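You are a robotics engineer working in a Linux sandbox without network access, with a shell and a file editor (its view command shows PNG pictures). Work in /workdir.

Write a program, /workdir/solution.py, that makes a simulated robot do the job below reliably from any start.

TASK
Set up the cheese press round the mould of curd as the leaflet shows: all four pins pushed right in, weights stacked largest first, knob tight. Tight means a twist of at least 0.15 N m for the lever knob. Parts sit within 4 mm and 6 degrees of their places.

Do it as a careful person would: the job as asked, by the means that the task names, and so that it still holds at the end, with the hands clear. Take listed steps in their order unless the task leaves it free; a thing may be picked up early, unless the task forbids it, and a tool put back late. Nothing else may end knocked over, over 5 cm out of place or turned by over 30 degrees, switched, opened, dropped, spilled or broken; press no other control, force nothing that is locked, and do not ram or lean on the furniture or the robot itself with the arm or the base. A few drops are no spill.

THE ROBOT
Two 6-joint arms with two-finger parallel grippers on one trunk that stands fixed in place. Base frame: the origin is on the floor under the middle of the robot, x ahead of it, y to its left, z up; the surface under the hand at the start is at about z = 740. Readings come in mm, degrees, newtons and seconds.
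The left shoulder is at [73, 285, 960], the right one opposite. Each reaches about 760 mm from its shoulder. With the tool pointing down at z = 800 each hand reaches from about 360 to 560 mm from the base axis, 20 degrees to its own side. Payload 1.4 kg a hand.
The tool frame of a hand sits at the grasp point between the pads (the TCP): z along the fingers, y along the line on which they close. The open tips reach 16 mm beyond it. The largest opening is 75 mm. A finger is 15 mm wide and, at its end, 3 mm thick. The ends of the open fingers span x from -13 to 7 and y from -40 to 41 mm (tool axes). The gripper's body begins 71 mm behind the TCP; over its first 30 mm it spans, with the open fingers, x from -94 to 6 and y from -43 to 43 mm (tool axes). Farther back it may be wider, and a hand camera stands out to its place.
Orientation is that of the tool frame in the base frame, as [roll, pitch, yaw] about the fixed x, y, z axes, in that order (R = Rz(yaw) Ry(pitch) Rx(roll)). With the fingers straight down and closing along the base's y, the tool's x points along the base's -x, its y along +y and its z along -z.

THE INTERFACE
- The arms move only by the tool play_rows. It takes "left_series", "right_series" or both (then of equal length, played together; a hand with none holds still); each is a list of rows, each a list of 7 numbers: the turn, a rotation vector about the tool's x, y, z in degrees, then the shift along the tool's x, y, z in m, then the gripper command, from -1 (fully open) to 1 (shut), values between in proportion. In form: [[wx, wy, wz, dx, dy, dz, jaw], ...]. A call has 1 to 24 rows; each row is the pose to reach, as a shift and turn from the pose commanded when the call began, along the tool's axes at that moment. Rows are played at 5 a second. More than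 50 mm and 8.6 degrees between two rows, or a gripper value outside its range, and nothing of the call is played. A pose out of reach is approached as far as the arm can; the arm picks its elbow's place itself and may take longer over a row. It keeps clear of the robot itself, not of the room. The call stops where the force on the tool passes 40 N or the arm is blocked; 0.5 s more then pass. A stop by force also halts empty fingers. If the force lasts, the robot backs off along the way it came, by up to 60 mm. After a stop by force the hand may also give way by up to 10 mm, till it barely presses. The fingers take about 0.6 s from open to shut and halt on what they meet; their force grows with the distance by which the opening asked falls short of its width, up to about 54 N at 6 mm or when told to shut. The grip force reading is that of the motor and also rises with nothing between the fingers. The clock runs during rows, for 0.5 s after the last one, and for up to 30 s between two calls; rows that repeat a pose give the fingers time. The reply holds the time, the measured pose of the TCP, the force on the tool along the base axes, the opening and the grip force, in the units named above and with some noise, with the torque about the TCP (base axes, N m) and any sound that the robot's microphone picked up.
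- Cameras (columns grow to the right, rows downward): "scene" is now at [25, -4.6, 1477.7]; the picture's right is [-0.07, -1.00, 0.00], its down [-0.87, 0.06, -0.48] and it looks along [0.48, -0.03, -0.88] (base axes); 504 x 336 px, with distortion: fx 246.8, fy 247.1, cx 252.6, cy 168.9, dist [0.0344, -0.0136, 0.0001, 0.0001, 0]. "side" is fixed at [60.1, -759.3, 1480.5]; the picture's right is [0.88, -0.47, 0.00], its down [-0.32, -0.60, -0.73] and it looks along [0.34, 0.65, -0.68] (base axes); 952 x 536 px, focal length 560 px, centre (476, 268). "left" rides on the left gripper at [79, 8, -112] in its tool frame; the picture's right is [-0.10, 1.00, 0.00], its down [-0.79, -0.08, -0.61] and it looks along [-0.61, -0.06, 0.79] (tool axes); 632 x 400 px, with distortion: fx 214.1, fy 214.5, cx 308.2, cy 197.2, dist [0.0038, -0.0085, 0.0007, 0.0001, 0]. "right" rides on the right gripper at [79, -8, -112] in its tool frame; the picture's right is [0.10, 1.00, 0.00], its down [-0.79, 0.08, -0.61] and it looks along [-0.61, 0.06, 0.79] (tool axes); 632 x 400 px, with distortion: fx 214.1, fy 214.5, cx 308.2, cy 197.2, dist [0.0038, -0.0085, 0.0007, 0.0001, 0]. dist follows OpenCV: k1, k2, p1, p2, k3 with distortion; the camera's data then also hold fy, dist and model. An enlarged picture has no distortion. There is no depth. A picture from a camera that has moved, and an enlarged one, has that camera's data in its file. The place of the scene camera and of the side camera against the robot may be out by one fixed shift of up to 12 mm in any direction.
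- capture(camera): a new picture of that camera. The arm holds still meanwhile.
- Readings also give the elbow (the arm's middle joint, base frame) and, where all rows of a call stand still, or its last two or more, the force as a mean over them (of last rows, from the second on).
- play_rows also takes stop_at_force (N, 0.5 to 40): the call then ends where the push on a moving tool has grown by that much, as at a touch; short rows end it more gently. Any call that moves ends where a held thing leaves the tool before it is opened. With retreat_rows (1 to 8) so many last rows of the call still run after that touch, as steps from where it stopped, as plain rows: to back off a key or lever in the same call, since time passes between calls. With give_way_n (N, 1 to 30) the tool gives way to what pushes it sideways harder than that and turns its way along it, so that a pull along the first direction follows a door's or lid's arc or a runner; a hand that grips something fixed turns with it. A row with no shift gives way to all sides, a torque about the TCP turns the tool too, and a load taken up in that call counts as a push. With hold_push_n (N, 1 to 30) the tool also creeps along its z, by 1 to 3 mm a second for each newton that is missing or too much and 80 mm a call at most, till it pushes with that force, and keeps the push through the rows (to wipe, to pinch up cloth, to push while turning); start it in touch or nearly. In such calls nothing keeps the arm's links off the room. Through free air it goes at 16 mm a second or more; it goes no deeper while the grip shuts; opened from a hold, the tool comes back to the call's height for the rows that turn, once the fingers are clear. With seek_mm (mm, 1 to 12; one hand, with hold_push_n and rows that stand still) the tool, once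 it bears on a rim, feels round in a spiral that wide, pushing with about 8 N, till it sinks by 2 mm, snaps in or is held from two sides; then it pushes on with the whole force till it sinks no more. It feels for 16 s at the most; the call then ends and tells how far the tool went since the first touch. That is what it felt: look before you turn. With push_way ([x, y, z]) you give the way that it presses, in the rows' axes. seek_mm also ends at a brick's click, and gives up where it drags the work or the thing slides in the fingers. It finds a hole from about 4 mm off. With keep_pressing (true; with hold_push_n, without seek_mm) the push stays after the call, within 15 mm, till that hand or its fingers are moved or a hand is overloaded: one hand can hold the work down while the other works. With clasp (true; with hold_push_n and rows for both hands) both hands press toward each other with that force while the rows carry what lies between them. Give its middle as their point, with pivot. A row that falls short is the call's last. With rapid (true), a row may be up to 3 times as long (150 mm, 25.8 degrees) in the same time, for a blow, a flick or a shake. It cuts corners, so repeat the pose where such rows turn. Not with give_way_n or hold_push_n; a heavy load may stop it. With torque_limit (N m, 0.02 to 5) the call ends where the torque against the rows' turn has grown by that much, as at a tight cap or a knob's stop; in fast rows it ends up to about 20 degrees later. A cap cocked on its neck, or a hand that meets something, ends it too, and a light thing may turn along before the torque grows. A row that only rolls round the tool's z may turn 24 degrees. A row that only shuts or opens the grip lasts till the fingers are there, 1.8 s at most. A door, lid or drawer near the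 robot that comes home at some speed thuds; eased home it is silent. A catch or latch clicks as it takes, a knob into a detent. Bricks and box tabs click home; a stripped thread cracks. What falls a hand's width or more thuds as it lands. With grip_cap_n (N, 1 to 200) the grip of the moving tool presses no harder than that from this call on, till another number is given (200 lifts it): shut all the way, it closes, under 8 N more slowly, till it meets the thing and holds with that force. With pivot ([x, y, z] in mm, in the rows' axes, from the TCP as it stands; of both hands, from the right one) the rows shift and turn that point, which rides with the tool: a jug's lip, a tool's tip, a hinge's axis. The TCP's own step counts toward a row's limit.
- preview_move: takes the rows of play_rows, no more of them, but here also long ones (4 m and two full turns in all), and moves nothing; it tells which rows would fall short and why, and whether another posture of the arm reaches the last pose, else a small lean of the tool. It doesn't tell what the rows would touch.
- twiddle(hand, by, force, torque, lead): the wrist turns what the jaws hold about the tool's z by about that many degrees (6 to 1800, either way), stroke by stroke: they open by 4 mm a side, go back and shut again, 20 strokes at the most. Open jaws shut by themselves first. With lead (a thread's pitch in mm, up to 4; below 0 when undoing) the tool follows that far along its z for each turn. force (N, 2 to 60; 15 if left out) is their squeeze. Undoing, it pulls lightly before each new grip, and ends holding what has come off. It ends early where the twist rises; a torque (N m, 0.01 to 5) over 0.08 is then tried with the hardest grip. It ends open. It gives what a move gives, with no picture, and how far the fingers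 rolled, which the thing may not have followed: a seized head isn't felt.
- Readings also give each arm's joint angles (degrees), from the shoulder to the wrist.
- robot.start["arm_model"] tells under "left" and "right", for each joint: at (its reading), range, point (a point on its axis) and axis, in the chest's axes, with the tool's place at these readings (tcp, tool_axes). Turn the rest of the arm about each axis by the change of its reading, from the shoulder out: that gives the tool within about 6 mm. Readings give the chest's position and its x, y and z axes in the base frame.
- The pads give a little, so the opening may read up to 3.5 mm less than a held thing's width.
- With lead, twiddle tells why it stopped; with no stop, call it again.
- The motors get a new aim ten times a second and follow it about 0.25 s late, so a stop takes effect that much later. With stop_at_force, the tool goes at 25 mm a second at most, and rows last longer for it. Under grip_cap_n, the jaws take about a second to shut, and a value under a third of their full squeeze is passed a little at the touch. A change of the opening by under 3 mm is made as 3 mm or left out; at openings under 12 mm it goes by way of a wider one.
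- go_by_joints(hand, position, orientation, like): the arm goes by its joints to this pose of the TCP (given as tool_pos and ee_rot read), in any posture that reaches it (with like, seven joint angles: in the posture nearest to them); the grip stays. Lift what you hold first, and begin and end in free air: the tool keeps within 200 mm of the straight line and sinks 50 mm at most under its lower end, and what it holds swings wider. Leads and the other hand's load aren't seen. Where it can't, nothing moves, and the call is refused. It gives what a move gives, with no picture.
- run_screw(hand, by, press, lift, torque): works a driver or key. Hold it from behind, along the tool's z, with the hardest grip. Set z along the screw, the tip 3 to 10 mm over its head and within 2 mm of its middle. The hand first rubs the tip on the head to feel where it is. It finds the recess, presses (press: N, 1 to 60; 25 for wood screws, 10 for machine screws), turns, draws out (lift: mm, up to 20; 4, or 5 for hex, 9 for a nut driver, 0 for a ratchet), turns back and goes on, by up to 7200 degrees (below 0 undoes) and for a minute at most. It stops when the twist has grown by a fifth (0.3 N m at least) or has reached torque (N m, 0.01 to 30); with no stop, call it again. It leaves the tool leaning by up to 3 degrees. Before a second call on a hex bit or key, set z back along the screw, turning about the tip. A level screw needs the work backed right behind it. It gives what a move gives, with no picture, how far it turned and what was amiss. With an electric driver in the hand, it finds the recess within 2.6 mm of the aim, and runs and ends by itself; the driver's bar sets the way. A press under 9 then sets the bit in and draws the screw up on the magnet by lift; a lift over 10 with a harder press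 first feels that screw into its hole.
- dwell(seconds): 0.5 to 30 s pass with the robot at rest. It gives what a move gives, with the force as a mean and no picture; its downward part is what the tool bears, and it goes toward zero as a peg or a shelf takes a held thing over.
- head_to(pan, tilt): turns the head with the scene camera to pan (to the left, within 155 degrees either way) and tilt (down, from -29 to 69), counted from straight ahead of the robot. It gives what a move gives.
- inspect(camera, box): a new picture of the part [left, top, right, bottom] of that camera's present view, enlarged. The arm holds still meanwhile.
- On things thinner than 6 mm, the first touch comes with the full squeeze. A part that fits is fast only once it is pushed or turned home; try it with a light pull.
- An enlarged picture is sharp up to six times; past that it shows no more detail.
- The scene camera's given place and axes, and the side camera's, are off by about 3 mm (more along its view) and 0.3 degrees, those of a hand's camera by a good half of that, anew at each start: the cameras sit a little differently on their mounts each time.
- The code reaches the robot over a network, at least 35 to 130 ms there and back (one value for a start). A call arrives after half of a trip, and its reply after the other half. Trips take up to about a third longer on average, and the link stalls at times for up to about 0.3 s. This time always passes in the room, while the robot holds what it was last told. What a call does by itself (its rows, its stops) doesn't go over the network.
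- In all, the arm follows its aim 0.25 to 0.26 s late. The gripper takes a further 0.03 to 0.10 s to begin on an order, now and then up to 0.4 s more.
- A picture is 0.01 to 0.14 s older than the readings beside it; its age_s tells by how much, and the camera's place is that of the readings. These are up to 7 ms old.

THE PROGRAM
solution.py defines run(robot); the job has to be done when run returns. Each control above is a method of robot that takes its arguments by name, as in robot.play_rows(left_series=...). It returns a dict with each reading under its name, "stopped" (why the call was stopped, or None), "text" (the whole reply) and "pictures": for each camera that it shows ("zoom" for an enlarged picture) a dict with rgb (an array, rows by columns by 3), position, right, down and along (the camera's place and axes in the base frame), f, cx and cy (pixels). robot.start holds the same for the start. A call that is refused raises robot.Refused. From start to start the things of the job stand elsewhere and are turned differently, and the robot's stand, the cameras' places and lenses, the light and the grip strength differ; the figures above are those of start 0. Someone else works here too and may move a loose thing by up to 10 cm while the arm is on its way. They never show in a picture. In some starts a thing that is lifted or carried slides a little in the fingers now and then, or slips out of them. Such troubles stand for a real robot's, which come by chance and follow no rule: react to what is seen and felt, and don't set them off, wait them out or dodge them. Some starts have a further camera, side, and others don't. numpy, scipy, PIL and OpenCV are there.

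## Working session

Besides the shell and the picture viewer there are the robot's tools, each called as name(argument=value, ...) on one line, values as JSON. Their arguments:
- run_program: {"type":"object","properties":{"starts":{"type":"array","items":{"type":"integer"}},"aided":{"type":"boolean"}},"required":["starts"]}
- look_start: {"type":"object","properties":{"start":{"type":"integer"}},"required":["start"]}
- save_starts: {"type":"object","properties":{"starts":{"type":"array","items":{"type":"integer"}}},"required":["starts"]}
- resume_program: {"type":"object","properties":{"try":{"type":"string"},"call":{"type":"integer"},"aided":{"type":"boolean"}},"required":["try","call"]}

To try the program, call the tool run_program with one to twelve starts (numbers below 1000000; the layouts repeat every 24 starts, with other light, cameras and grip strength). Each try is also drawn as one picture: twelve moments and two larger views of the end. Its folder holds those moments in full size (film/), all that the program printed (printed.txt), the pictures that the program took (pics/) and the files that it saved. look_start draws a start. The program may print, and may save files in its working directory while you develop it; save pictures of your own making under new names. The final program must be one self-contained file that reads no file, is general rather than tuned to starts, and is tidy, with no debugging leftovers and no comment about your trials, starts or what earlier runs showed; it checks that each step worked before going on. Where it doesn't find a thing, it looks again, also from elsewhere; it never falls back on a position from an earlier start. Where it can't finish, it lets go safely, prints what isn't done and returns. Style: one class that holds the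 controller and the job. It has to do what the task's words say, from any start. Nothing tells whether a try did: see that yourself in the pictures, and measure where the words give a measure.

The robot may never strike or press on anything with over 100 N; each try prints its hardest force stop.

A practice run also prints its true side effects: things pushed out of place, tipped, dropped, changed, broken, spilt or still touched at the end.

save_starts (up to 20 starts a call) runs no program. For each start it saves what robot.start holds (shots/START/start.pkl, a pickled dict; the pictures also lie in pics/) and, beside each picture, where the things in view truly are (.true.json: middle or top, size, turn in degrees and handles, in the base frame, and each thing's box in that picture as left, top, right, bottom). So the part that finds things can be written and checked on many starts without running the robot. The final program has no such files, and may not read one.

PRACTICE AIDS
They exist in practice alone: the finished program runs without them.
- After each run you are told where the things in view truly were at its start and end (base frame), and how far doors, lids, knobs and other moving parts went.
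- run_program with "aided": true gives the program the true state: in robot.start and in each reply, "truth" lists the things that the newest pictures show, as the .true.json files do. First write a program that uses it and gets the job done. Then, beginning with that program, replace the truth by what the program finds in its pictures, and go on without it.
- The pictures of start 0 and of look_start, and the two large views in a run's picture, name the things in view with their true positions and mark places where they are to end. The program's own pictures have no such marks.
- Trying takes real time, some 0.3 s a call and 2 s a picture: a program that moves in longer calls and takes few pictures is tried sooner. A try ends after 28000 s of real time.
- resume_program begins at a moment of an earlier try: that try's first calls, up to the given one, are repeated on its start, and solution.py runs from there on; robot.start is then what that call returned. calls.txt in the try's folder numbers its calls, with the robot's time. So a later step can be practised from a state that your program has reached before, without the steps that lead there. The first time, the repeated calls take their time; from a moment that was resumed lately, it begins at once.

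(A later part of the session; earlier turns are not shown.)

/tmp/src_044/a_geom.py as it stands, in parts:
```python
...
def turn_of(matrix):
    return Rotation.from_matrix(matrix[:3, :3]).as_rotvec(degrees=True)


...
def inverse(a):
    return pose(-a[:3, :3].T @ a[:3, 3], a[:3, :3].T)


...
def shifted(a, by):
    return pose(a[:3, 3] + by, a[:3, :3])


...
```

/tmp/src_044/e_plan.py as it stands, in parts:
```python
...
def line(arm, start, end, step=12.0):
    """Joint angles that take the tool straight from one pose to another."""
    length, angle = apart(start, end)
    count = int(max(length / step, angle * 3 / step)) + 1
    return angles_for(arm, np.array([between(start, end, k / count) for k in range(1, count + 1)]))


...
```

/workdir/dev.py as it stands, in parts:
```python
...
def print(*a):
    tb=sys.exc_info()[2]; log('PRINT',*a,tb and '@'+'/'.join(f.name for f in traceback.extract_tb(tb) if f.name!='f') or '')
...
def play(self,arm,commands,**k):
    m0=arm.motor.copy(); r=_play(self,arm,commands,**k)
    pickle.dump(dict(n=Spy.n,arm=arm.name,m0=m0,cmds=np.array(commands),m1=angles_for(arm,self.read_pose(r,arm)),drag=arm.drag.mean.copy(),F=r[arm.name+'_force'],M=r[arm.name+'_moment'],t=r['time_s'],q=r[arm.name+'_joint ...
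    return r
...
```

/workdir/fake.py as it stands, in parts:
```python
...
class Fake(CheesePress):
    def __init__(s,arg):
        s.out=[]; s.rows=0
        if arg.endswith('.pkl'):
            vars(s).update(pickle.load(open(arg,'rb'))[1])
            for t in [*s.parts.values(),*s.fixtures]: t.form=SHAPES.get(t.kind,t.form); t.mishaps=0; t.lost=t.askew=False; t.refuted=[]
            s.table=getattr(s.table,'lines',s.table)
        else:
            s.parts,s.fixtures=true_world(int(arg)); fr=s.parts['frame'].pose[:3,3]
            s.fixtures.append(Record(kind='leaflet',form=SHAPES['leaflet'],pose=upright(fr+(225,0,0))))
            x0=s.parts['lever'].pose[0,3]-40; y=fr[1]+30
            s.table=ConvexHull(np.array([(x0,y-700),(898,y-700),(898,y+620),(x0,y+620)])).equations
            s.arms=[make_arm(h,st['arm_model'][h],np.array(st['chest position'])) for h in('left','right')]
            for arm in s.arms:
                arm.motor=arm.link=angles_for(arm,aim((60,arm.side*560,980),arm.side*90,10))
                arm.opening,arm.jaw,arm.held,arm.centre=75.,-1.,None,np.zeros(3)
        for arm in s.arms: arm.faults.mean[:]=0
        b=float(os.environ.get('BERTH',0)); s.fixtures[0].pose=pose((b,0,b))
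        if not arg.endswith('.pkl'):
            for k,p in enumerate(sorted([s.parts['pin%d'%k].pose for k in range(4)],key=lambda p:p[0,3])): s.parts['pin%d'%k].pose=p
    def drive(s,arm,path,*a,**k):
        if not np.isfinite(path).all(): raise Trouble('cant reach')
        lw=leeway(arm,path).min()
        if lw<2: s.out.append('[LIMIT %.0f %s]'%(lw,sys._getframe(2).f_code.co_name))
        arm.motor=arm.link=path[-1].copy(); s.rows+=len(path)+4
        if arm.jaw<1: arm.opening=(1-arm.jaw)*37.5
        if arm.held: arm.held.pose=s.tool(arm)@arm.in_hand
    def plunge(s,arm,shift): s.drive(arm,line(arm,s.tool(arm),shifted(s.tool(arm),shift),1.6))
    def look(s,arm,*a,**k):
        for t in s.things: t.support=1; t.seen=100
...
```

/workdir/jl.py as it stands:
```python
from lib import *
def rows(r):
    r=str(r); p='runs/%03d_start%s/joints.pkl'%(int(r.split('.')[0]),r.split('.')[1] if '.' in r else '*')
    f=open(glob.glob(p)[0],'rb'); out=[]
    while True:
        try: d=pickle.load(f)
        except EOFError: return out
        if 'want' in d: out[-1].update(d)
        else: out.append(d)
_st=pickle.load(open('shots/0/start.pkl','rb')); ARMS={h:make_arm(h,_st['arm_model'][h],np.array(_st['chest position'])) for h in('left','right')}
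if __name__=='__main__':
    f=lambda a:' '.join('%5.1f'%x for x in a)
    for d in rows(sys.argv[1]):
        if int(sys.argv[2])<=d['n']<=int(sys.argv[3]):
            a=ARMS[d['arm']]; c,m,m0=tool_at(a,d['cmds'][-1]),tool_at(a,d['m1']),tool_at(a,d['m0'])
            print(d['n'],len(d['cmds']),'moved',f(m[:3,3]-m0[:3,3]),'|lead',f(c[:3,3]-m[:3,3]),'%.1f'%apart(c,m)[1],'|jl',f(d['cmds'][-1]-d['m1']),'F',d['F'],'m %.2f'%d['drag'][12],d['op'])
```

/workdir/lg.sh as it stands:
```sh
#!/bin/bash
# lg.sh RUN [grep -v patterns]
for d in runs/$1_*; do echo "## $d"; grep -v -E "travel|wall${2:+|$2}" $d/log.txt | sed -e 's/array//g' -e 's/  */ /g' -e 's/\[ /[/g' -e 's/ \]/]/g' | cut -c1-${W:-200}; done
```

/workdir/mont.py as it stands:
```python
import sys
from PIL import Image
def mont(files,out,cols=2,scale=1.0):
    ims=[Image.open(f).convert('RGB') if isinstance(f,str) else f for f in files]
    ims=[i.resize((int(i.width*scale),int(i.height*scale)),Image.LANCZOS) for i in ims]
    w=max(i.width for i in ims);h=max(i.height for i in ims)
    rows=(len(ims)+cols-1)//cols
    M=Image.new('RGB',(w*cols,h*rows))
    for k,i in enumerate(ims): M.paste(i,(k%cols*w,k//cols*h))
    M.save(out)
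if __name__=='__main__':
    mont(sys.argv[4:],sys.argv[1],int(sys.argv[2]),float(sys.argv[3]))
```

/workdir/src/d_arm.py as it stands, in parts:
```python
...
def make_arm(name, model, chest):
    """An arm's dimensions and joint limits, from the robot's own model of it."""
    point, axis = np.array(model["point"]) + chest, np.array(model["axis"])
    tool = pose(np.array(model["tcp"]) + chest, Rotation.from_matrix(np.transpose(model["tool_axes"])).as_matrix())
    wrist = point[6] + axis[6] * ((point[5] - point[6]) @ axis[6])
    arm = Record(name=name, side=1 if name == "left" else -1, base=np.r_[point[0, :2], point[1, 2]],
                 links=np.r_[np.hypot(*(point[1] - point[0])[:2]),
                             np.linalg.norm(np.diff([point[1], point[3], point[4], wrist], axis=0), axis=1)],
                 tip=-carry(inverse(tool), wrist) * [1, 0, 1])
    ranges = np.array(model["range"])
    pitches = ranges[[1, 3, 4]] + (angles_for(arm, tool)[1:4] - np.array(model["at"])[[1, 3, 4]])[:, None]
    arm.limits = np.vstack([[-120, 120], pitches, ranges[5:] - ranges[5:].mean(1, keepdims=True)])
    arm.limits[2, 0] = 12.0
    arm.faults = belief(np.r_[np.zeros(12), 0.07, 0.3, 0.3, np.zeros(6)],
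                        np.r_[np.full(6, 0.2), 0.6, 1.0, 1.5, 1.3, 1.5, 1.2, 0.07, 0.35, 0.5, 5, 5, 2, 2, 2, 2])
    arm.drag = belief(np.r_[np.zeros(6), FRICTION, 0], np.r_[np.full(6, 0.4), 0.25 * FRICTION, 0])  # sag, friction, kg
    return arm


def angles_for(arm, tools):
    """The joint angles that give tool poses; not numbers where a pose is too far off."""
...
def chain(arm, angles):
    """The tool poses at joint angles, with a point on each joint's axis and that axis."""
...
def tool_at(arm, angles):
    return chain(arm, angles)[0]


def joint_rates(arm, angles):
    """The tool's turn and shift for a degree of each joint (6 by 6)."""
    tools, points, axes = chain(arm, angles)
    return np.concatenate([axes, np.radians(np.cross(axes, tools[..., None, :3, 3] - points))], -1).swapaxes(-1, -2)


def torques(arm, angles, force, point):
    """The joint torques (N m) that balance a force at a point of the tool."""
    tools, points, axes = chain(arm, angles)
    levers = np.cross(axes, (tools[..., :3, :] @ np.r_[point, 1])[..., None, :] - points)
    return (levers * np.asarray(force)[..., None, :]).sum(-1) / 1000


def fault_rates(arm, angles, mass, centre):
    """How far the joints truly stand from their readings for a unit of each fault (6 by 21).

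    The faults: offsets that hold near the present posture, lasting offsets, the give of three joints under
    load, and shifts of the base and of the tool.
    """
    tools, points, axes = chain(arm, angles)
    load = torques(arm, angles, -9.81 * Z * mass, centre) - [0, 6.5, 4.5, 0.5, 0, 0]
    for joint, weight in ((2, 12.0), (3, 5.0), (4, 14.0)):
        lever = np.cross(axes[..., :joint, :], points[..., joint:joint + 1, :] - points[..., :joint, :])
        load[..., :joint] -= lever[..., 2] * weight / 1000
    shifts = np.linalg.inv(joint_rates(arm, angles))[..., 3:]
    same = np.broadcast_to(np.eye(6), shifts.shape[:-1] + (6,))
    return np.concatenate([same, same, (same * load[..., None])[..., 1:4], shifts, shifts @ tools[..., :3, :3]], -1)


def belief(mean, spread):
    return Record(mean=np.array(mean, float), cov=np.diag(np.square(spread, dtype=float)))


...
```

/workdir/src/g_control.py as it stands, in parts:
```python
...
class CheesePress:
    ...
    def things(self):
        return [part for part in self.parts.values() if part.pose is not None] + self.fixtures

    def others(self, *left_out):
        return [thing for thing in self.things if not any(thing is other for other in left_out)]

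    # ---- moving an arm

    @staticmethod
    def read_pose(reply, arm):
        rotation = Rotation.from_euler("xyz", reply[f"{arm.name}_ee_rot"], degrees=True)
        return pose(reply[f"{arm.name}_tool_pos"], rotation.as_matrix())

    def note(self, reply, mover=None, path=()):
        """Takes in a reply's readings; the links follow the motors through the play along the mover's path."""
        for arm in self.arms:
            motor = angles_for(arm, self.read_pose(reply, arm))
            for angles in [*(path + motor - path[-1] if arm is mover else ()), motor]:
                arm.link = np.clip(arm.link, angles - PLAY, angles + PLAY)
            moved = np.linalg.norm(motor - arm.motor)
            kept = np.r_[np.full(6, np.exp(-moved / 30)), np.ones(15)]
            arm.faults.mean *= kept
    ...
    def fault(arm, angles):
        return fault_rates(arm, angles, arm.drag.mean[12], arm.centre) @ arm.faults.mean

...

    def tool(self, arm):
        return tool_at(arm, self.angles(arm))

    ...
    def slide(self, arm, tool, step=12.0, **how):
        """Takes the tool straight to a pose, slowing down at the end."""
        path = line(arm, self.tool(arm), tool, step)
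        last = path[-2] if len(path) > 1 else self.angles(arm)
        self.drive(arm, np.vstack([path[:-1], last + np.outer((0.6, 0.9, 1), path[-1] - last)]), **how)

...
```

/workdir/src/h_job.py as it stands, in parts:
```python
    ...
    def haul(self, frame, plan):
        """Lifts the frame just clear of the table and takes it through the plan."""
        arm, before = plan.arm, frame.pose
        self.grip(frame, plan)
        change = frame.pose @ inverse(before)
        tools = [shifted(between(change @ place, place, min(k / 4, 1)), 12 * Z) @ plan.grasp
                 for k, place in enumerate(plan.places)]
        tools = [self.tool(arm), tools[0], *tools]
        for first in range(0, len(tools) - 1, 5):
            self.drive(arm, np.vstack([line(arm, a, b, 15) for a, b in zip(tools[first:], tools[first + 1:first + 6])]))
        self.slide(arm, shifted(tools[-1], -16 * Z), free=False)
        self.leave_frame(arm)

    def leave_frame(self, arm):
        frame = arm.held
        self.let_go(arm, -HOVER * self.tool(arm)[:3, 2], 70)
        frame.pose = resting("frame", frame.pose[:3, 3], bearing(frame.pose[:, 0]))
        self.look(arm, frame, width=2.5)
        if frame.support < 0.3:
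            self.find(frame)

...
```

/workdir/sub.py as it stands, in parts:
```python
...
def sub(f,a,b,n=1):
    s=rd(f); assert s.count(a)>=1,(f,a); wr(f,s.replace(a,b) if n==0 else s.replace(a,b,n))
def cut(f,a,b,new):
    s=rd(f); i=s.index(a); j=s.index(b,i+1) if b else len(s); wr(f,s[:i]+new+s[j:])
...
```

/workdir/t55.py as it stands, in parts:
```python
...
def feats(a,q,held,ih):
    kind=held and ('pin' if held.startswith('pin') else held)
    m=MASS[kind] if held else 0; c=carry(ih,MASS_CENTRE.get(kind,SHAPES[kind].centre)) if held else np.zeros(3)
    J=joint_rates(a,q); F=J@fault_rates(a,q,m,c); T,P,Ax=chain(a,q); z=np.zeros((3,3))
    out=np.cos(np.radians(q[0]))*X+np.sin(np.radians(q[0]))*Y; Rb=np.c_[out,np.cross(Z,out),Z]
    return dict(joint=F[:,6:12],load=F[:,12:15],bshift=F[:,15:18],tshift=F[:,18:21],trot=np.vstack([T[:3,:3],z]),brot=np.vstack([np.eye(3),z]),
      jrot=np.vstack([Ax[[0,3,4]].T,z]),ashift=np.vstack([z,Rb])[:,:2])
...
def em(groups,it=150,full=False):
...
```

```bash
cd /workdir; export OMP_NUM_THREADS=1; cat > t56.py <<'E'
from t55 import *
G=['joint','load','bshift','tshift','brot']
ms,C=em(G,it=80)
for q in [(0,7,83,90,0,0),(0,20,70,90,0,0),(0,30,80,70,0,0),(0,7,83,80,0,0),(0,7,83,100,0,0),(0,-10,100,90,0,0),(10,7,83,90,0,0),(-10,7,83,90,0,0)]:
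  out=[]
  for (d,k,v),m in zip(D,ms):
    name='left' if k=='l' else 'right'; a=ARMS[name]
    F=feats(a,np.array(q,float),None,None); e=np.hstack([F[g] for g in G])@m
    out.append(e)
  out=np.array(out); print(q,out.mean(0).round(1),out.std(0).round(2))
E
python t56.py; grep -n "\.base\|\.tip\|tool_at(\|angles_for(\|fault" src/*.py | grep -v "^src/d_arm\|^src/e_plan"
```

```text
44 1093
['joint', 'load', 'bshift', 'tshift', 'brot'] ll 429 noise [0.21 0.21 0.17 0.79 1.02 1.67]
     joint [-0.06  0.16 -0.17  1.03  0.34  0.32] [0.48 0.22 0.25 2.22 1.64 2.26]
     load [ 0.04 -0.    0.53] [0.01 0.06 0.23]
     bshift [ 1.4   0.24 -1.03] [9.96 3.75 1.48]
     tshift [-1.16 -0.16 -2.02] [1.09 1.04 1.24]
     brot [-0.07 -0.67 -0.07] [0.19 0.21 0.11]
(0, 7, 83, 90, 0, 0) [ 0.3  0.1 -0.5  0.1  1.   1.7] [1.57 2.31 2.34 3.74 2.93 1.3 ]
(0, 20, 70, 90, 0, 0) [ 0.3  0.1 -0.5  0.1  1.   1.2] [1.57 2.31 2.34 3.73 2.98 1.3 ]
(0, 30, 80, 70, 0, 0) [ 0.3  0.2 -0.5 -0.1  0.9  0.8] [1.57 2.31 2.34 3.68 3.03 1.29]
(0, 7, 83, 80, 0, 0) [ 0.3  0.2 -0.4 -0.7  1.   1.3] [1.57 2.32 2.28 3.75 2.96 1.77]
(0, 7, 83, 100, 0, 0) [ 0.2 -0.1 -0.5  1.   1.1  1.9] [1.61 2.31 2.36 3.79 2.94 2.37]
(0, -10, 100, 90, 0, 0) [ 0.3 -0.  -0.5  0.1  1.1  2.1] [1.57 2.31 2.34 3.74 2.98 1.35]
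(10, 7, 83, 90, 0, 0) [ 0.1  0.1 -0.5 -0.   0.8  1.7] [1.64 2.25 2.34 3.8  3.32 1.3 ]
(-10, 7, 83, 90, 0, 0) [ 0.4 -0.  -0.5  0.3  1.2  1.7] [1.55 2.33 2.34 3.78 3.32 1.3 ]
src/c_vision.py:145:    rng, trials = np.random.default_rng(0), np.zeros((1, size))
src/f_search.py:136:    return shifted(place, shifts[max([k for k in rests if heights[k] < LOW], default=0 if free[0] else min(rests, default=0))])
src/g_control.py:31:        self.head, self.head_fault, self.table = None, pose(), None
src/g_control.py:36:            arm.motor = arm.link = angles_for(arm, arm.command)
src/g_control.py:57:            motor = angles_for(arm, self.read_pose(reply, arm))
src/g_control.py:62:            arm.faults.mean *= kept
src/g_control.py:63:            arm.faults.cov *= np.outer(kept, kept)
src/g_control.py:64:            loosen(arm.faults, 0.2 * np.sqrt(1 - kept[:6] ** 2))
src/g_control.py:77:    def fault(arm, angles):
src/g_control.py:78:        return fault_rates(arm, angles, arm.drag.mean[12], arm.centre) @ arm.faults.mean
src/g_control.py:82:        return arm.link + self.fault(arm, arm.link)
src/g_control.py:85:        return tool_at(arm, self.angles(arm))
src/g_control.py:93:        for tool in tool_at(arm, np.clip(commands, arm.limits[:, 0] + 0.8, arm.limits[:, 1] - 0.8)):
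src/g_control.py:131:        links = path - self.fault(arm, path - self.fault(arm, path))
src/g_control.py:169:            self.slide(arm, tool_at(arm, path[count - 1]))
src/g_control.py:181:        goal = angles_for(arm, tool)
src/g_control.py:182:        run = goal - angles_for(arm, shifted(tool, -14 * way))
src/g_control.py:184:        back = line(arm, self.tool(arm), tool_at(arm, goal - run))
src/g_control.py:199:        self.note(self.play(arm, angles_for(arm, arm.command) + np.vstack([path, path[-1]])))
src/g_control.py:207:        goal, spheres = angles_for(arm, tool), self.spheres(arm, opening)
src/g_control.py:233:        return arm.side * arm.motor[0] > 80 and tool_at(arm, arm.motor)[2, 3] > 950
src/g_control.py:258:        read = tool_at(arm, arm.motor)
src/g_control.py:286:        rates = joint_rates(arm, arm.link) @ fault_rates(arm, arm.link, arm.drag.mean[12], arm.centre)
src/g_control.py:287:        prior = rates @ arm.faults.cov @ rates.T
src/g_control.py:310:        gain = arm.faults.cov @ rates.T @ np.linalg.inv(prior)
src/g_control.py:313:            arm.faults.mean = arm.faults.mean + gain @ np.r_[turn_of(hand.pose @ inverse(now)), (hand.pose - now)[:3, 3]]
src/g_control.py:314:        arm.faults.cov = arm.faults.cov - gain @ (prior - modes @ spread[:6, :6] @ modes.T) @ gain.T
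src/g_control.py:328:        records = [arm, arm.faults, hand, *views, *above, *self.things]
src/g_control.py:332:            loosen(arm.faults, np.repeat((0.12, offset), 6))
src/h_job.py:9:        return copy_at(view, self.head_fault @ view.pose)
src/h_job.py:25:        self.head_fault = views[0].pose @ inverse(before) @ self.head_fault
src/h_job.py:92:                if max(map(merit, finds), default=0) > CERTAIN or hint.score < 0.15 or len(spots) == 5:
src/h_job.py:98:            if max(map(merit, finds), default=0) > SURE:
src/h_job.py:100:        if max(map(merit, finds), default=0) < 0.7 * SURE:
src/h_job.py:281:        self.drive(arm, angles_for(arm, tools), (forces, carry(arm.in_hand, target.leads).mean(0)), free=False)
src/h_job.py:400:        path = angles_for(arm, np.array([about(centre, -Z * angle) @ tool for angle in range(0, 31, 5)]))
src/h_job.py:428:            path = angles_for(arm, pose(knob.pose[:3, 3]) @ stroke.tools)
```

```bash
cd /workdir; export OMP_NUM_THREADS=1; cat > t56.py <<'E'
from t55 import *
G=['joint','load','bshift','tshift']
ms,C=em(G,it=80)
for q in [(0,7,83,90,0,0)]:
  out=[]
  for (d,k,v),m in zip(D,ms):
    name='left' if k=='l' else 'right'; a=ARMS[name]
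    F=feats(a,np.array(q,float),None,None); e=np.hstack([F[g] for g in G])@m
    out.append(np.r_[e,m[9:12]+F['joint'][3:]@m[:6]])
  out=np.array(out); print(q,out.mean(0).round(1),out.std(0).round(2))
E
python t56.py; cat sub.py; cat lib.py | head -40; cat build.py
```

```text
44 1093
['joint', 'load', 'bshift', 'tshift'] ll -418 noise [0.4  0.27 0.17 0.81 1.04 1.62]
     joint [-0.06 -0.39  0.39  0.35  0.31  0.41] [0.48 0.22 0.29 2.23 1.61 2.26]
     load [0.07 0.03 0.33] [0.01 0.08 0.19]
     bshift [ 1.26  0.35 -2.01] [10.02  3.68  1.38]
     tshift [-0.89 -0.21 -1.9 ] [1.09 1.   1.2 ]
(0, 7, 83, 90, 0, 0) [ 0.3  0.2 -0.5 -0.5  1.1  0.4 -2.   1.3 -1.5] [1.61 2.33 2.36 3.76 3.   1.3  3.74 2.98 1.22]
def rd(f): return open(f if '.' in f and f[1]!='_' else 'src/'+f).read()
def wr(f,s): open(f if '.' in f and f[1]!='_' else 'src/'+f,'w').write(s)
def sub(f,a,b,n=1):
    s=rd(f); assert s.count(a)>=1,(f,a); wr(f,s.replace(a,b) if n==0 else s.replace(a,b,n))
def cut(f,a,b,new):
    s=rd(f); i=s.index(a); j=s.index(b,i+1) if b else len(s); wr(f,s[:i]+new+s[j:])
A,B,C,D,P,F,G,H='a_geom.py','b_parts.py','c_vision.py','d_arm.py','e_plan.py','f_search.py','g_control.py','h_job.py'
import glob,pickle,sys,os,json
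for _f in ('a_geom','b_parts','c_vision','d_arm','e_plan','f_search'): exec(open('/workdir/src/%s.py'%_f).read())
from PIL import Image
from mont import mont
np.set_printoptions(precision=2,suppress=True,linewidth=200)
def draw(view,things,screens=(),k=2,crop=None,gap=2.5):
    im=cv2.resize(np.clip(view.rgb,0,255).astype(np.uint8),None,fx=k,fy=k,interpolation=cv2.INTER_CUBIC)
    e=visible_edges(view,things,screens,gap=gap)
    for p,c in zip(e.pixel,e.contrast):
        q=np.round((p+.5)*k-.5).astype(int); im[q[1]:q[1]+1+(k>2),q[0]:q[0]+1+(k>2)]=(0,255,0) if c.any() else (255,0,255)
    if crop is not None: im=im[int(crop[1]*k):int(crop[3]*k),int(crop[0]*k):int(crop[2]*k)]
    return Image.fromarray(im)
NAMES={'press frame':'frame','whey pan':'pan','cheese mould':'mould','follower disc':'follower','guide bar':'bar','plunger rod':'plunger','press lever':'lever','steel pin':'pin','black weight':'black','red weight':'red','green weight':'green','yellow weight':'yellow','lever knob':'knob'}
def truth(s):
    T={}
    for f in sorted(glob.glob(f'/workdir/shots/{s%24}/pics/*.true.json')):
        for t in json.load(open(f))['things']: T[(t['name'],tuple(t['centre']))]=t
    return list(T.values())
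def true_things(T):
    out=[]
    for t in T:
        n=NAMES[t['name']];c=np.array(t['centre'])
        out.append(Record(name=n,kind=n,form=SHAPES[n],pose=upright(c,t['yaw']+90) if n=='pin' else upright([c[0],c[1],740],t['yaw'])))
    pins=[t for t in out if t.name=='pin']
    if len(pins)==4: out.append(Record(name='rack',kind='rack',form=SHAPES['rack'],pose=pose(np.mean([p.pose[:3,3] for p in pins],0)*[1,1,0]+Z*740,pins[0].pose[:3,:3])))
    return out
def read_pose(r,h): return pose(r[h+'_tool_pos'],Rotation.from_euler('xyz',r[h+'_ee_rot'],degrees=True).as_matrix())
def wire(im,view,thing,k=1,col=(0,255,0)):
    im=np.array(im)
    for pc in thing.form.pieces:
        px=(project(view,carry(thing.pose,pc.corners))[0]+.5)*k-.5
        cv2.polylines(im,[(cv2.convexHull(px.astype(np.float32))*16).astype(np.int32)],True,col,1,cv2.LINE_AA,4)
    return Image.fromarray(im)
def ray(v,px):
    f=(np.array(px,float)-v.middle)/v.focal
    g=f.copy()
    for _ in range(5):
        s=g@g; g=f/(1+v.bend[0]*s+v.bend[1]*s*s)
    return unit(v.pose[:3,:3]@np.r_[g,1])
def onplane(v,px,z=740):
import sys,glob
parts=[open(f).read() for f in sorted(glob.glob('/workdir/src/*.py'))]
src=''.join(parts)
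for f in sys.argv[1:]: src+='\n\n'+open(f).read()
open('/workdir/solution.py','w').write(src); compile(src,'solution.py','exec'); print(src.count('\n'),'lines')
```

```bash
cd /workdir; export OMP_NUM_THREADS=1; cp -r src /tmp/src_046; cat > e.py <<'E'
from sub import *
cut(D,"    arm.faults = belief(","    arm.drag = belief(",
'''    arm.read = Record(base=arm.base, links=arm.links, tip=arm.tip)  # the arm as its readings take it to be
    arm.faults = belief(np.r_[np.zeros(12), 0.06, 0.05, 0.35, np.zeros(6)],
                        np.r_[np.full(6, 0.2), 0.6, 0.5, 0.5, 2.3, 1.8, 2.2, 0.03, 0.15, 0.3, 4.5, 3.5, 2, 2, 2, 2])
    offsetting = np.eye(21)  # readings are zeroed such that offsets hardly shift a hand that points straight down
    offsetting[15:18, 6:12] = -joint_rates(arm, np.array([0, 10, 80, 90, 0, 0]))[3:]
    arm.faults.cov = offsetting @ arm.faults.cov @ offsetting.T
''')
cut(D,"def fault_rates(","def belief(",
'''def fault_rates(arm, angles):
    """How far the joints truly stand from their readings for a unit of each of their faults (6 by 15).

    These are offsets that hold near the present posture, lasting offsets, and the give of three joints under load.
    An arm's other six faults are shifts of its base and of its tool.
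    """
    _, points, axes = chain(arm, angles)
    load = torques(arm, angles, -9.81 * Z * arm.drag.mean[12], arm.centre) - [0, 6.5, 4.5, 0.5, 0, 0]
    for joint, weight in ((2, 12.0), (3, 5.0), (4, 14.0)):
        lever = np.cross(axes[..., :joint, :], points[..., joint:joint + 1, :] - points[..., :joint, :])
        load[..., :joint] -= lever[..., 2] * weight / 1000
    same = np.broadcast_to(np.eye(6), load.shape + (6,))
    return np.concatenate([same, same, (same * load[..., None])[..., 1:4]], -1)


def joint_faults(arm, angles):
    return fault_rates(arm, angles) @ arm.faults.mean[:15]


def tool_rates(arm, angles):
    """The tool's turn and shift for a unit of each of an arm's faults (6 by 21)."""
    shifts = np.c_[np.eye(3), tool_at(arm, angles)[:3, :3]]
    return np.c_[joint_rates(arm, angles) @ fault_rates(arm, angles), np.vstack([0 * shifts, shifts])]


def amend(arm, change):
    """Changes what is believed of an arm's faults."""
    arm.faults.mean = arm.faults.mean + change
    arm.base, arm.tip = arm.read.base + arm.faults.mean[15:18], arm.read.tip + arm.faults.mean[18:]


''')
sub(G,"motor = angles_for(arm, self.read_pose(reply, arm))","motor = angles_for(arm.read, self.read_pose(reply, arm))")
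cut(G,"    @staticmethod\n    def fault(","    def tool(",'''    @staticmethod
    def angles(arm):
        """Where the joints truly stand."""
        return arm.link + joint_faults(arm, arm.link)

''')
sub(G,"for tool in tool_at(arm, np.clip(commands","for tool in tool_at(arm.read, np.clip(commands")
sub(G,"links = path - self.fault(arm, path - self.fault(arm, path))","links = path - joint_faults(arm, path - joint_faults(arm, path))")
sub(G,"angles_for(arm, arm.command) + np.vstack","angles_for(arm.read, arm.command) + np.vstack")
sub(G,"read = tool_at(arm, arm.motor)","read = tool_at(arm.read, arm.motor)")
sub(G,"rates = joint_rates(arm, arm.link) @ fault_rates(arm, arm.link, arm.drag.mean[12], arm.centre)","rates = tool_rates(arm, arm.link)")
sub(G,"arm.faults.mean = arm.faults.mean + gain @ np.r_[turn_of(hand.pose @ inverse(now)), (hand.pose - now)[:3, 3]]","amend(arm, gain @ np.r_[turn_of(hand.pose @ inverse(now)), (hand.pose - now)[:3, 3]])")
sub('dev.py',"m1=angles_for(arm,self.read_pose(r,arm))","m1=angles_for(arm.read,self.read_pose(r,arm))")
sub('fake.py',"for arm in s.arms: arm.faults.mean[:]=0","""for arm in s.arms:
            vars(arm).setdefault('read',Record(base=arm.base,links=arm.links,tip=arm.tip)); amend(arm,-arm.faults.mean+np.r_[np.zeros(15),float(os.environ.get('BX',0)),np.zeros(5)])""")
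E
python e.py; grep -n "self.fault\|fault_rates" src/*.py dev.py d8.py; cat all.sh; ./lg.sh 046 "zzz" | head -0; grep -n "blocked\|HAULED\|gripped frame" runs/046_start13[2358]/log.txt runs/046_start14[12]/log.txt | cut -c1-260 | head -50
```

```text
src/d_arm.py:89:def fault_rates(arm, angles):
src/d_arm.py:105:    return fault_rates(arm, angles) @ arm.faults.mean[:15]
src/d_arm.py:111:    return np.c_[joint_rates(arm, angles) @ fault_rates(arm, angles), np.vstack([0 * shifts, shifts])]
#!/bin/bash
export OMP_NUM_THREADS=1; cd /workdir
a=${@:-$(seq 0 23)}
echo $a | tr ' ' '\n' | xargs -P2 -n1 python fake.py 2>&1 | sed -E 's/(pan|moul|foll|bar|pin.|plun|leve|blac|red|gree|yell|knob):[LR]-?[0-9]+\/[0-2]\.[0-9] ([^>])/\2/g;s/(pan|moul|foll|bar|pin.|plun|leve|blac|red|gree|yell|knob):[LR]-?[0-9]+\/[0-2]\.[0-9] ([^>])/\2/g' | sort -n
runs/046_start132/log.txt:9:[13 79] gripped frame right opening 23.8 width 24 cost 2.4 tilt 48 q [ 25.  19. 106.   6. -19.  17.]
runs/046_start132/log.txt:10:[14 86] STOPPED stopped in row 12 (right hand): the arm was blocked; the commanded pose is now the measured one ["right joints allow a turn about the tool's z of: [100.0, -140.0]", 'stops so far: 1', 'stopped in row 12 (right hand)
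runs/046_start132/log.txt:11:[14 86] PRINT Mishap: the right arm was stopped in row 12 (right hand): the arm was blocked; the commanded pose is now the measured one. @persist/place_frame/haul/drive
runs/046_start133/log.txt:17:[31 213] gripped frame left opening 23.9 width 24 cost 1.3 tilt 49 q [-49.  47.  58.  35.  37. -39.]
runs/046_start133/log.txt:18:[32 221] STOPPED stopped in row 12 (left hand): the arm was blocked; the commanded pose is now the measured one ["left joints allow a turn about the tool's z of: [130.0, -100.0]", 'stops so far: 1', 'stopped in row 12 (left hand): 
runs/046_start133/log.txt:19:[32 221] PRINT Mishap: the left arm was stopped in row 12 (left hand): the arm was blocked; the commanded pose is now the measured one. @persist/place_frame/haul/drive
runs/046_start135/log.txt:30:[63 567] gripped frame right opening 24.0 width 24 cost 9.4 tilt 50 q [ 33.  45.  63.  23. -22.  21.]
runs/046_start135/log.txt:32:[73 608] HAULED [489.9 -92.2] -167.10174322841183 wanted [490. -90.] -166.76763554522196
runs/046_start135/log.txt:37:[82 637] gripped frame left opening 24.0 width 24 cost 2.4 tilt 48 q [-40.  37.  77.  22. -30.  24.]
runs/046_start135/log.txt:38:[83 643] STOPPED stopped in row 11 (left hand): the arm was blocked; the commanded pose is now the measured one ["left joints allow a turn about the tool's z of: [110.0, -130.0]", 'stops so far: 1', 'stopped in row 11 (left hand): 
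runs/046_start135/log.txt:39:[83 643] PRINT Mishap: the left arm was stopped in row 11 (left hand): the arm was blocked; the commanded pose is now the measured one. @persist/place_frame/haul/drive
runs/046_start138/log.txt:23:[45 308] gripped frame right opening 24.1 width 24 cost 2.3 tilt 49 q [ 23.  37.  77.  19. -23.  21.]
runs/046_start138/log.txt:25:[52 336] HAULED [ 504.2 -132.9] -119.37291313311502 wanted [ 505. -135.] -119.99999999999997
runs/046_start141/log.txt:17:[31 222] gripped frame right opening 23.8 width 24 cost 2.4 tilt 48 q [ 26.  24. 100.   9. -18.  15.]
runs/046_start141/log.txt:18:[32 229] STOPPED stopped in row 9 (right hand): the arm was blocked; the commanded pose is now the measured one ["right joints allow a turn about the tool's z of: [110.0, -120.0]", 'stops so far: 1', 'stopped in row 9 (right hand):
runs/046_start141/log.txt:19:[32 229] PRINT Mishap: the right arm was stopped in row 9 (right hand): the arm was blocked; the commanded pose is now the measured one. @persist/place_frame/haul/drive
runs/046_start142/log.txt:16:[31 239] gripped frame left opening 24.0 width 24 cost 2.4 tilt 49 q [-24.  27.  95.   6.  11. -13.]
runs/046_start142/log.txt:17:[32 248] STOPPED stopped in row 12 (left hand): the arm was blocked; the commanded pose is now the measured one ["left joints allow a turn about the tool's z of: [120.0, -120.0]", 'stops so far: 1', 'stopped in row 12 (left hand): 
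runs/046_start142/log.txt:18:[32 248] PRINT Mishap: the left arm was stopped in row 12 (left hand): the arm was blocked; the commanded pose is now the measured one. @persist/place_frame/haul/drive
runs/046_start142/log.txt:23:[45 304] gripped frame left opening 24.0 width 24 cost 2.5 tilt 49 q [-16.  15. 113.  -0.  -2.  -1.]
runs/046_start142/log.txt:24:[48 319] STOPPED stopped in row 5 (left hand): the arm was blocked; the commanded pose is now the measured one ["left joints allow a turn about the tool's z of: [100.0, -140.0]", 'stops so far: 2', 'stopped in row 5 (left hand): th
runs/046_start142/log.txt:26:[52 330] HAULED [492.3 284.7] -120.41487423354337 wanted [490. 285.] -119.99999999999997
```

```bash
cd /workdir; export OMP_NUM_THREADS=1; for r in "132 12 17" "133 30 35" "135 81 86" "141 30 35" "142 30 35" "142 44 52" "138 44 52"; do set -- $r; echo == $1; python jl.py 46.$1 $2 $3; done; sed -n 9,20p runs/046_start132/log.txt | cut -c1-330; sed -n 16,30p runs/046_start142/log.txt | cut -c1-230
```

```text
== 132
12 9 moved  18.7   2.6 -15.4 |lead   8.8   2.5   1.6 1.1 |jl  -0.4   1.2  -1.4  -0.8   0.8  -0.9 F [-6.1, -1.7, 1.1] m 0.00 70.0
13 6 moved   0.6  -0.1   1.2 |lead   0.5   0.2   0.7 0.3 |jl  -0.1  -0.1  -0.1   0.0   0.4  -0.0 F [-0.3, 0.3, 0.2] m 0.00 23.8
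14 10 moved -24.7  43.3   5.2 |lead  46.2  32.5 114.8 24.7 |jl   0.2  -6.3  -2.5 -14.6  -0.2   3.3 F [-0.3, -0.8, -2.6] m 1.10 23.4
15 3 moved  -1.1  -0.6  -1.4 |lead   2.1   0.8   3.3 0.6 |jl  -0.0  -0.2  -0.2  -0.3  -0.0  -0.3 F [-1.9, -1.9, -3.8] m 0.00 23.8
16 6 moved   3.0   1.8   2.8 |lead  -2.0  -1.6  -0.9 0.9 |jl  -0.1  -0.1  -0.2   1.2   0.1   0.0 F [-1.0, -1.2, -1.0] m 0.00 69.6
17 8 moved -34.3  -0.2  45.8 |lead -12.8  -7.6  -8.1 3.2 |jl   0.1  -0.8   0.8   3.5  -0.3   1.2 F [5.0, 2.7, 1.5] m 0.00 69.6
== 133
30 9 moved  18.6  -0.5 -16.9 |lead   6.0  -3.1  -5.0 0.9 |jl   0.5   1.2  -0.7  -1.4  -1.0   0.9 F [-6.8, 8.0, 0.2] m 0.00 70.0
31 6 moved   0.0  -0.3   0.7 |lead   0.9   0.6  -0.6 0.1 |jl   0.1  -0.0   0.3  -0.4  -0.0   0.2 F [0.6, -1.0, 0.0] m 0.00 23.9
32 10 moved -83.9  -4.2   2.4 |lead  36.3 -25.0 114.2 20.1 |jl  -0.1  -6.3  -2.5 -11.8   4.0   3.8 F [-0.8, -0.6, -2.2] m 1.10 23.9
33 3 moved  -0.6   0.6  -1.5 |lead   1.5  -0.4   1.7 0.5 |jl   0.1  -0.1   0.1  -0.5  -0.1   0.2 F [-1.4, 1.4, -1.0] m 0.00 23.9
34 6 moved   6.5   3.6   5.4 |lead  -5.6  -3.4  -5.2 1.9 |jl  -0.3   0.4   0.1   0.2  -1.5   0.4 F [-0.4, 1.9, 0.0] m 0.00 70.2
35 8 moved -31.8  17.8  42.1 |lead  -9.8   6.2  -3.7 2.3 |jl  -0.2  -1.2   1.1   2.1  -0.9  -0.1 F [4.6, -4.7, -0.5] m 0.00 70.4
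== 135
81 10 moved   2.1 -19.7 -17.3 |lead   4.3  -7.3  -1.9 1.0 |jl  -0.5   1.3  -1.2  -1.2   0.8  -0.9 F [-5.3, 4.4, 0.6] m 0.00 69.9
82 6 moved  -0.1   0.3   0.5 |lead  -1.0  -0.7  -0.5 0.2 |jl  -0.2   0.0  -0.0   0.1   0.2  -0.0 F [3.8, -3.1, 1.1] m 0.00 24.0
83 9 moved  -1.3 -12.2   2.0 |lead  42.1 -37.7 103.2 21.5 |jl  -0.4  -4.1  -2.9 -14.1   2.0   1.2 F [-0.5, 0.5, -2.4] m 1.10 24.0
84 3 moved  -1.0  -0.3  -0.2 |lead  -0.1  -0.1   0.2 0.2 |jl  -0.0  -0.0  -0.0   0.0   0.1  -0.2 F [0.3, -0.3, -1.2] m 0.00 24.0
85 6 moved  10.5   6.4   2.6 |lead -11.6  -6.8  -2.6 2.0 |jl  -1.2   0.0   0.1   0.6  -0.6   0.3 F [2.1, 4.9, 0.0] m 0.00 69.6
86 8 moved -19.0  32.4  38.7 |lead  -7.2   9.5  -1.3 1.8 |jl   0.4  -1.4   1.2   2.0  -0.7   1.2 F [4.0, -5.6, -0.4] m 0.00 69.9
== 141
30 9 moved  20.1   1.8 -12.7 |lead   8.2   1.3   0.4 1.2 |jl  -0.5   1.0  -0.9  -1.3   1.0  -0.7 F [-6.6, -2.1, 1.0] m 0.00 69.9
31 6 moved   0.0   0.4   0.4 |lead   2.5  -0.4   1.4 0.4 |jl  -0.2   0.1  -0.3  -0.3   0.1  -0.1 F [-1.5, 0.1, -0.1] m 0.00 23.8
32 7 moved -39.9  10.9   3.6 |lead  46.9  38.3 115.6 24.6 |jl   0.5  -6.2  -2.3 -15.6   2.5   2.0 F [-0.3, -0.9, -1.6] m 1.10 24.1
33 3 moved  -1.3  -1.7  -2.0 |lead   3.9   1.9   3.8 1.1 |jl  -0.0  -0.0  -0.3  -0.7   0.2  -0.4 F [-1.4, -2.3, -1.9] m 0.00 23.8
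34 6 moved   7.0  -3.5   6.4 |lead  -4.4   3.7  -4.6 1.6 |jl   0.4   0.4  -0.1   0.9   0.8   0.0 F [-3.4, -3.4, 1.2] m 0.00 70.2
35 8 moved -30.6  -3.5  46.1 |lead -12.5  -5.8  -6.2 3.0 |jl   0.2  -0.9   0.6   3.5  -0.6   0.8 F [5.0, 2.1, 0.0] m 0.00 70.2
== 142
30 9 moved  20.6  -3.4 -14.8 |lead   8.3  -0.8  -0.1 1.3 |jl   0.5   1.1  -0.9  -1.5  -0.9   0.9 F [-6.4, 1.7, 0.4] m 0.00 69.6
31 6 moved   0.1   0.1   1.0 |lead   2.0   0.6   3.4 0.7 |jl   0.2  -0.3   0.1  -0.6  -0.3   0.3 F [-0.6, 1.0, -0.2] m 0.00 24.0
32 10 moved -42.8  53.1   4.3 |lead  53.9  -2.3 112.7 22.9 |jl   0.4  -5.8  -2.8 -13.9   2.1   3.5 F [-0.7, -1.1, -3.5] m 1.10 24.0
33 3 moved  -0.8   0.1  -1.0 |lead   2.8   0.7   5.1 1.2 |jl   0.2  -0.5   0.1  -0.8  -0.2   0.2 F [0.8, -2.6, -3.4] m 0.00 24.0
34 6 moved   4.1   5.6   5.2 |lead  -2.1  -4.8  -1.1 1.3 |jl  -0.4   0.1   0.1  -0.0  -0.8   0.3 F [-2.2, 0.9, -1.0] m 0.00 70.3
35 8 moved -30.3  14.1  50.3 |lead -14.2   2.1  -8.7 3.4 |jl   0.2  -0.9   0.9   3.2  -1.4   1.1 F [5.0, -2.1, -0.2] m 0.00 70.3
== 142
44 10 moved  -0.8  -1.0  -0.7 |lead  -0.8   2.4  -9.2 1.6 |jl   0.2   1.3  -0.2   0.3   0.0   1.0 F [-6.0, 1.0, 1.1] m 0.00 70.3
45 6 moved  -0.2  -0.8   0.7 |lead  -7.8  -0.4  -7.5 2.1 |jl  -0.1   0.1   0.5   1.3  -0.6   0.3 F [0.6, -0.5, 0.3] m 0.00 24.0
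46 10 moved -22.0  54.1  13.8 |lead  36.9  -1.7  74.0 16.7 |jl   0.2  -4.5  -2.3  -7.9  -1.2   4.7 F [7.4, -1.3, -14.3] m 1.10 24.0
47 3 moved  -3.8  19.5   2.9 |lead  35.4  -1.8  71.9 17.0 |jl   0.1  -4.6  -2.2  -7.8  -1.8   4.8 F [7.9, -0.6, -13.4] m 1.11 24.0
48 5 moved  -3.4  -3.8 -17.5 |lead  44.3  -6.6  59.2 17.3 |jl  -0.5  -1.6  -1.9 -11.5  -1.4   4.3 F [1.8, -0.9, -2.0] m 1.11 24.0
49 3 moved  -0.6  -0.3  -0.5 |lead  -6.6  -2.7  -3.9 2.2 |jl  -0.1  -0.0  -0.0   1.9  -1.1   1.2 F [0.1, -0.4, -3.1] m 0.00 24.0
50 6 moved  -1.7  -0.3  -0.9 |lead  -5.6  -2.7  -3.5 1.7 |jl  -0.2  -0.0   0.1   1.3  -0.8   0.7 F [1.1, 0.3, -0.5] m 0.00 70.1
51 8 moved -41.1  20.2  36.3 |lead  -8.6   0.7  -2.9 1.4 |jl   0.6  -0.8   0.7   1.7  -1.0   0.7 F [5.3, -0.8, 0.1] m 0.00 70.1
== 138
44 9 moved  18.2  -3.7 -13.4 |lead   8.3   1.0  -1.7 0.9 |jl  -0.4   1.3  -1.3  -1.1   0.6  -0.6 F [-9.4, -3.1, 1.0] m 0.00 68.4
45 6 moved  -0.2  -0.4   0.7 |lead   2.0   0.4   2.8 0.5 |jl  -0.1  -0.1  -0.2  -0.3   0.2  -0.1 F [-1.5, -0.8, 0.6] m 0.00 24.1
46 10 moved -55.9 -21.9   9.2 |lead  39.3  17.3  98.7 20.7 |jl   0.4  -6.3  -2.5  -9.4  -2.7   4.0 F [9.3, 4.6, -13.6] m 1.10 23.8
47 7 moved -54.6 -19.6   4.2 |lead  37.0  12.8  81.2 19.8 |jl   0.5  -6.1  -1.9  -8.5  -4.5   4.1 F [8.6, 3.8, -13.5] m 1.14 23.8
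48 5 moved  -1.6   0.1 -13.6 |lead  44.0  15.8  55.4 18.4 |jl   0.4  -2.1  -1.5 -11.7  -4.5   3.7 F [-0.2, -0.3, -5.3] m 1.14 23.8
49 3 moved  -1.4  -0.6  -1.7 |lead   2.7   1.3   8.1 1.7 |jl   0.2  -0.7  -0.3   0.0  -0.9   0.8 F [3.3, 0.2, -2.5] m 0.00 23.8
50 6 moved  -0.1   0.1  -0.0 |lead   1.4   0.6   6.3 1.2 |jl   0.1  -0.8   0.0  -0.2  -0.5   0.3 F [0.5, -0.7, -1.4] m 0.00 69.5
51 8 moved -36.1  21.7  44.9 |lead   3.1   2.6  15.4 2.1 |jl   0.3  -1.4  -1.2   0.9  -0.7   0.5 F [0.1, -1.1, -3.8] m 0.00 69.5
[13 79] gripped frame right opening 23.8 width 24 cost 2.4 tilt 48 q [ 25.  19. 106.   6. -19.  17.]
[14 86] STOPPED stopped in row 12 (right hand): the arm was blocked; the commanded pose is now the measured one ["right joints allow a turn about the tool's z of: [100.0, -140.0]", 'stops so far: 1', 'stopped in row 12 (right hand): the arm was blocked; the commanded pose is now the measured one']
[14 86] PRINT Mishap: the right arm was stopped in row 12 (right hand): the arm was blocked; the commanded pose is now the measured one. @persist/place_frame/haul/drive
[18 99] look r hand [ 0.2 -0.3  0.7] [-0.2 -0.  -0.1] focus [1. 2. 0.] [0.  0.  0.5] fram:828/0.67
[18 111] WORLD frame(470,-45,-83) lever(241,-91,-94) bar(331,-110,96) pan(587,195,0) mould(284,201,0) follower(455,340,0) black(339,-355,-0) red(534,-494,0) green(586,-350,0) yellow(495,-327,-0) plunger(390,260,0) knob(411,-443,15) pin(245,-345,1) pin(246,-387,1) pin(247,-428,1) pin(248,-470,1) robot(39,0,0) leaflet(744,-183,2) 
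[18 111] ==== state pan t 50.6
[19 119] travel right [  60. -560.  980.] miss [ -7.5 -13.   17.5] m 0.00
[21 125] travel left [555. 148. 823.] miss [-1.8  5.3 -7.2] m 0.00
[22 129] look l hand [ 0.1 -5.7 12.4] [-1.5 -4.1  5.3] focus [4.6 1.7 0. ] [ 0.   0.  -0.1] fram:266/0.79 pan:393/0.71
[24 135] look l hand [-0.7  1.3 -0.9] [0.3 0.1 0.3] focus [-0.1  0.9  0. ] [0.  0.  0.8] fram:251/0.77 pan:456/0.68
[26 141] gripped pan left opening 2.4 width 3 cost 0.9 tilt 30 q [-14.  55.  64.  37. -10.  18.]
[28 148] look l hand [ 1.6 -0.4  3.4] [-0.2 -0.4  0.1] held [-1.  -0.2 -0.6] [-0.8 -0.5  0.9] fram:272/0.82 pan:422/0.65
[31 239] gripped frame left opening 24.0 width 24 cost 2.4 tilt 49 q [-24.  27.  95.   6.  11. -13.]
[32 248] STOPPED stopped in row 12 (left hand): the arm was blocked; the commanded pose is now the measured one ["left joints allow a turn about the tool's z of: [120.0, -120.0]", 'stops so far: 1', 'stopped in row 12 (left hand):
[32 248] PRINT Mishap: the left arm was stopped in row 12 (left hand): the arm was blocked; the commanded pose is now the measured one. @persist/place_frame/haul/drive
[36 259] look l hand [0.1 1.1 0.2] [ 0.2 -0.1  0.1] focus [-1.   0.1  0. ] [ 0.   0.  -0.1] fram:793/0.76
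[37 277] travel left [446. 187. 905.] miss [-7.2 -0.6 -8.2] m 0.00
[38 281] look l hand [ 0.1  0.  -0.3] [ 0.1 -0.  -0. ] focus [ 0.1 -0.1  0. ] [0.  0.  0.1] fram:794/0.76
[41 291] look l hand [ 0.1  0.1 -0.3] [ 0.1  0.1 -0. ] focus [-0.5  0.1  0. ] [0. 0. 0.] fram:859/0.79
[45 304] gripped frame left opening 24.0 width 24 cost 2.5 tilt 49 q [-16.  15. 113.  -0.  -2.  -1.]
[48 319] STOPPED stopped in row 5 (left hand): the arm was blocked; the commanded pose is now the measured one ["left joints allow a turn about the tool's z of: [100.0, -140.0]", 'stops so far: 2', 'stopped in row 5 (left hand): t
[52 330] look l hand [0.8 0.5 0. ] [-0.1 -0.   0.1] focus [-3.5  0.9  0. ] [0.  0.  0.1] fram:822/0.77
[52 330] HAULED [492.3 284.7] -120.41487423354337 wanted [490. 285.] -119.99999999999997
[52 331] WORLD frame(492,285,-120) lever(291,287,-101) bar(570,630,30) pan(668,500,0) mould(438,486,-0) follower(394,706,-0) black(344,40,0) red(669,-151,-0) green(511,-53,0) yellow(441,-83,0) plunger(374,635,-0) knob(417,-257,16)
[52 331] ==== state pan t 142.7
[53 337] travel left [623. 535. 822.] miss [5.1 5.2 2.5] m 0.00
[54 341] look l hand [-1.  -2.5  0.9] [-0.5 -0.   0.1] focus [-1.4 -1.5  0. ] [0.  0.  0.6] fram:4/0.00 pan:403/0.69
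```

```bash
cd /workdir; for s in 138 139 133; do echo == $s; sed -n '/state tighten/,$p' runs/046_start$s/log.txt | grep -v "look [lr]" | cut -c1-200; done; ls runs/046_start138 | grep -v "^[LSTW]"
```

```text
== 138
[501 1716] ==== state tighten t 1002.0
[502 1720] travel right [ 442. -245. 1056.] miss [-3.6  2.3  0.6] m 0.00
[504 1725] knob gap 6.1
[523 1870] knob gap 4.9
[526 1900] STOPPED stopped in row 17 (right hand): the torque grew by the amount asked; the commanded pose is now the measured one ["right joints allow a turn about the tool's z of: [60.0, -180.0]", '
[530 1910] knob gap 4.8
[545 1993] knob gap 3.6
[564 2100] knob gap 1.8
[583 2241] knob gap 0.2
[598 2340] STOPPED stopped in row 4 (right hand): the torque grew by the amount asked; the commanded pose is now the measured one ["right joints allow a turn about the tool's z of: [190.0, -50.0]", 's
[602 2347] knob gap -0.7
[605 2366] STOPPED stopped in row 11 (right hand): the held thing left the tool; the commanded pose is now the measured one ["right joints allow a turn about the tool's z of: [110.0, -130.0]", 'stoppe
[609 2390] STOPPED stopped in row 17 (right hand): the held thing left the tool; the commanded pose is now the measured one ["right joints allow a turn about the tool's z of: [60.0, -180.0]", 'stopped
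[613 2415] STOPPED stopped in row 19 (right hand): the held thing left the tool; the commanded pose is now the measured one ["right joints allow a turn about the tool's z of: [50.0, -190.0]", 'stopped
[617 2437] STOPPED stopped in row 13 (right hand): the held thing left the tool; the commanded pose is now the measured one ["right joints allow a turn about the tool's z of: [100.0, -140.0]", 'stoppe
[621 2446] knob gap -0.8
[624 2456] STOPPED stopped in row 4 (right hand): the torque grew by the amount asked; the commanded pose is now the measured one ["right joints allow a turn about the tool's z of: [180.0, -50.0]", 's
[628 2463] knob gap -0.2
[631 2472] STOPPED stopped in row 4 (right hand): the torque grew by the amount asked; the commanded pose is now the measured one ["right joints allow a turn about the tool's z of: [180.0, -60.0]", 's
[635 2479] knob gap -0.5
[638 2487] travel right [  60. -560.  980.] miss [-19.5  26.6   3.8] m 0.00
[638 2487] PRINT The cheese press is set up. 
[638 2487] RSS 277 cpu 133 t 1359.1
== 139
[490 1646] ==== state tighten t 954.6
[491 1652] travel right [ 430. -200. 1056.] miss [-1.  -1.3  0.5] m 0.00
[493 1655] knob gap 5.7
[512 1801] knob gap 4.7
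[531 1935] knob gap 3.2
[550 2059] knob gap 1.7
[569 2208] knob gap 0.1
[584 2334] STOPPED stopped in row 20 (right hand): the held thing left the tool; the commanded pose is now the measured one ["right joints allow a turn about the tool's z of: [50.0, -190.0]", 'stopped
[588 2344] knob gap -0.1
[595 2379] STOPPED stopped in row 5 (right hand): the torque grew by the amount asked; the commanded pose is now the measured one ["right joints allow a turn about the tool's z of: [180.0, -60.0]", 's
[599 2386] knob gap -0.8
[602 2396] STOPPED stopped in row 6 (right hand): the torque grew by the amount asked; the commanded pose is now the measured one ["right joints allow a turn about the tool's z of: [180.0, -60.0]", 's
[606 2403] knob gap -0.6
[609 2412] travel right [  60. -560.  980.] miss [-16.2  16.6   0.8] m 0.00
[609 2412] PRINT The cheese press is set up. 
[609 2412] RSS 315 cpu 109 t 1295.8
== 133
[507 1745] ==== state tighten t 996.9
[508 1750] travel right [ 389. -143. 1056.] miss [-0.9  2.1  3.4] m 0.00
[510 1754] knob gap 6.2
[529 1886] knob gap 5.1
[548 1993] knob gap 3.6
[567 2122] knob gap 2.1
[586 2271] knob gap 0.3
[597 2361] STOPPED stopped in row 9 (right hand): the torque grew by the amount asked; the commanded pose is now the measured one ["right joints allow a turn about the tool's z of: [130.0, -110.0]", '
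[601 2369] knob gap -0.5
[604 2376] STOPPED stopped in row 4 (right hand): the torque grew by the amount asked; the commanded pose is now the measured one ["right joints allow a turn about the tool's z of: [190.0, -50.0]", 's
[608 2383] knob gap -0.3
[611 2392] travel right [  60. -560.  980.] miss [-36.9  30.4   7.4] m 0.00
[611 2392] PRINT The cheese press is set up. 
[611 2392] RSS 335 cpu 112 t 1278.8
calls.txt
film
film.png
joints.pkl
log.txt
pics
printed.txt
solution.py
```

```bash
cd /workdir; export OMP_NUM_THREADS=1; cat > e.py <<'E'
from sub import *
cut(H,"        for first in range(0, len(tools) - 1, 5):","        self.leave_frame(arm)\n\n    def leave_frame",
'''        for first in range(0, len(tools) - 1, 5):
            path = np.vstack([line(arm, a, b, 15) for a, b in zip(tools[first:], tools[first + 1:first + 6])])
            if self.drive(arm, path, free=False)["stopped"]:
                frame.mishaps += 1
                break
        else:
            self.slide(arm, shifted(tools[-1], -16 * Z), free=False)
''')
sub('fake.py',"        if arm.held: arm.held.pose=s.tool(arm)@arm.in_hand\n","        if arm.held: arm.held.pose=s.tool(arm)@arm.in_hand\n        return dict(stopped=None)\n")
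E
python e.py; (BX=-26 ./all.sh > /tmp/all_m26.txt; BX=26 ./all.sh > /tmp/all_p26.txt) ; cat /tmp/all_m26.txt | cut -c1-260; echo; cat /tmp/all_p26.txt | cut -c1-260
```

```text
Still running in the background as job /tmp/bash_jobs.1000/a4fc6bfa127a (pid 12924).
```

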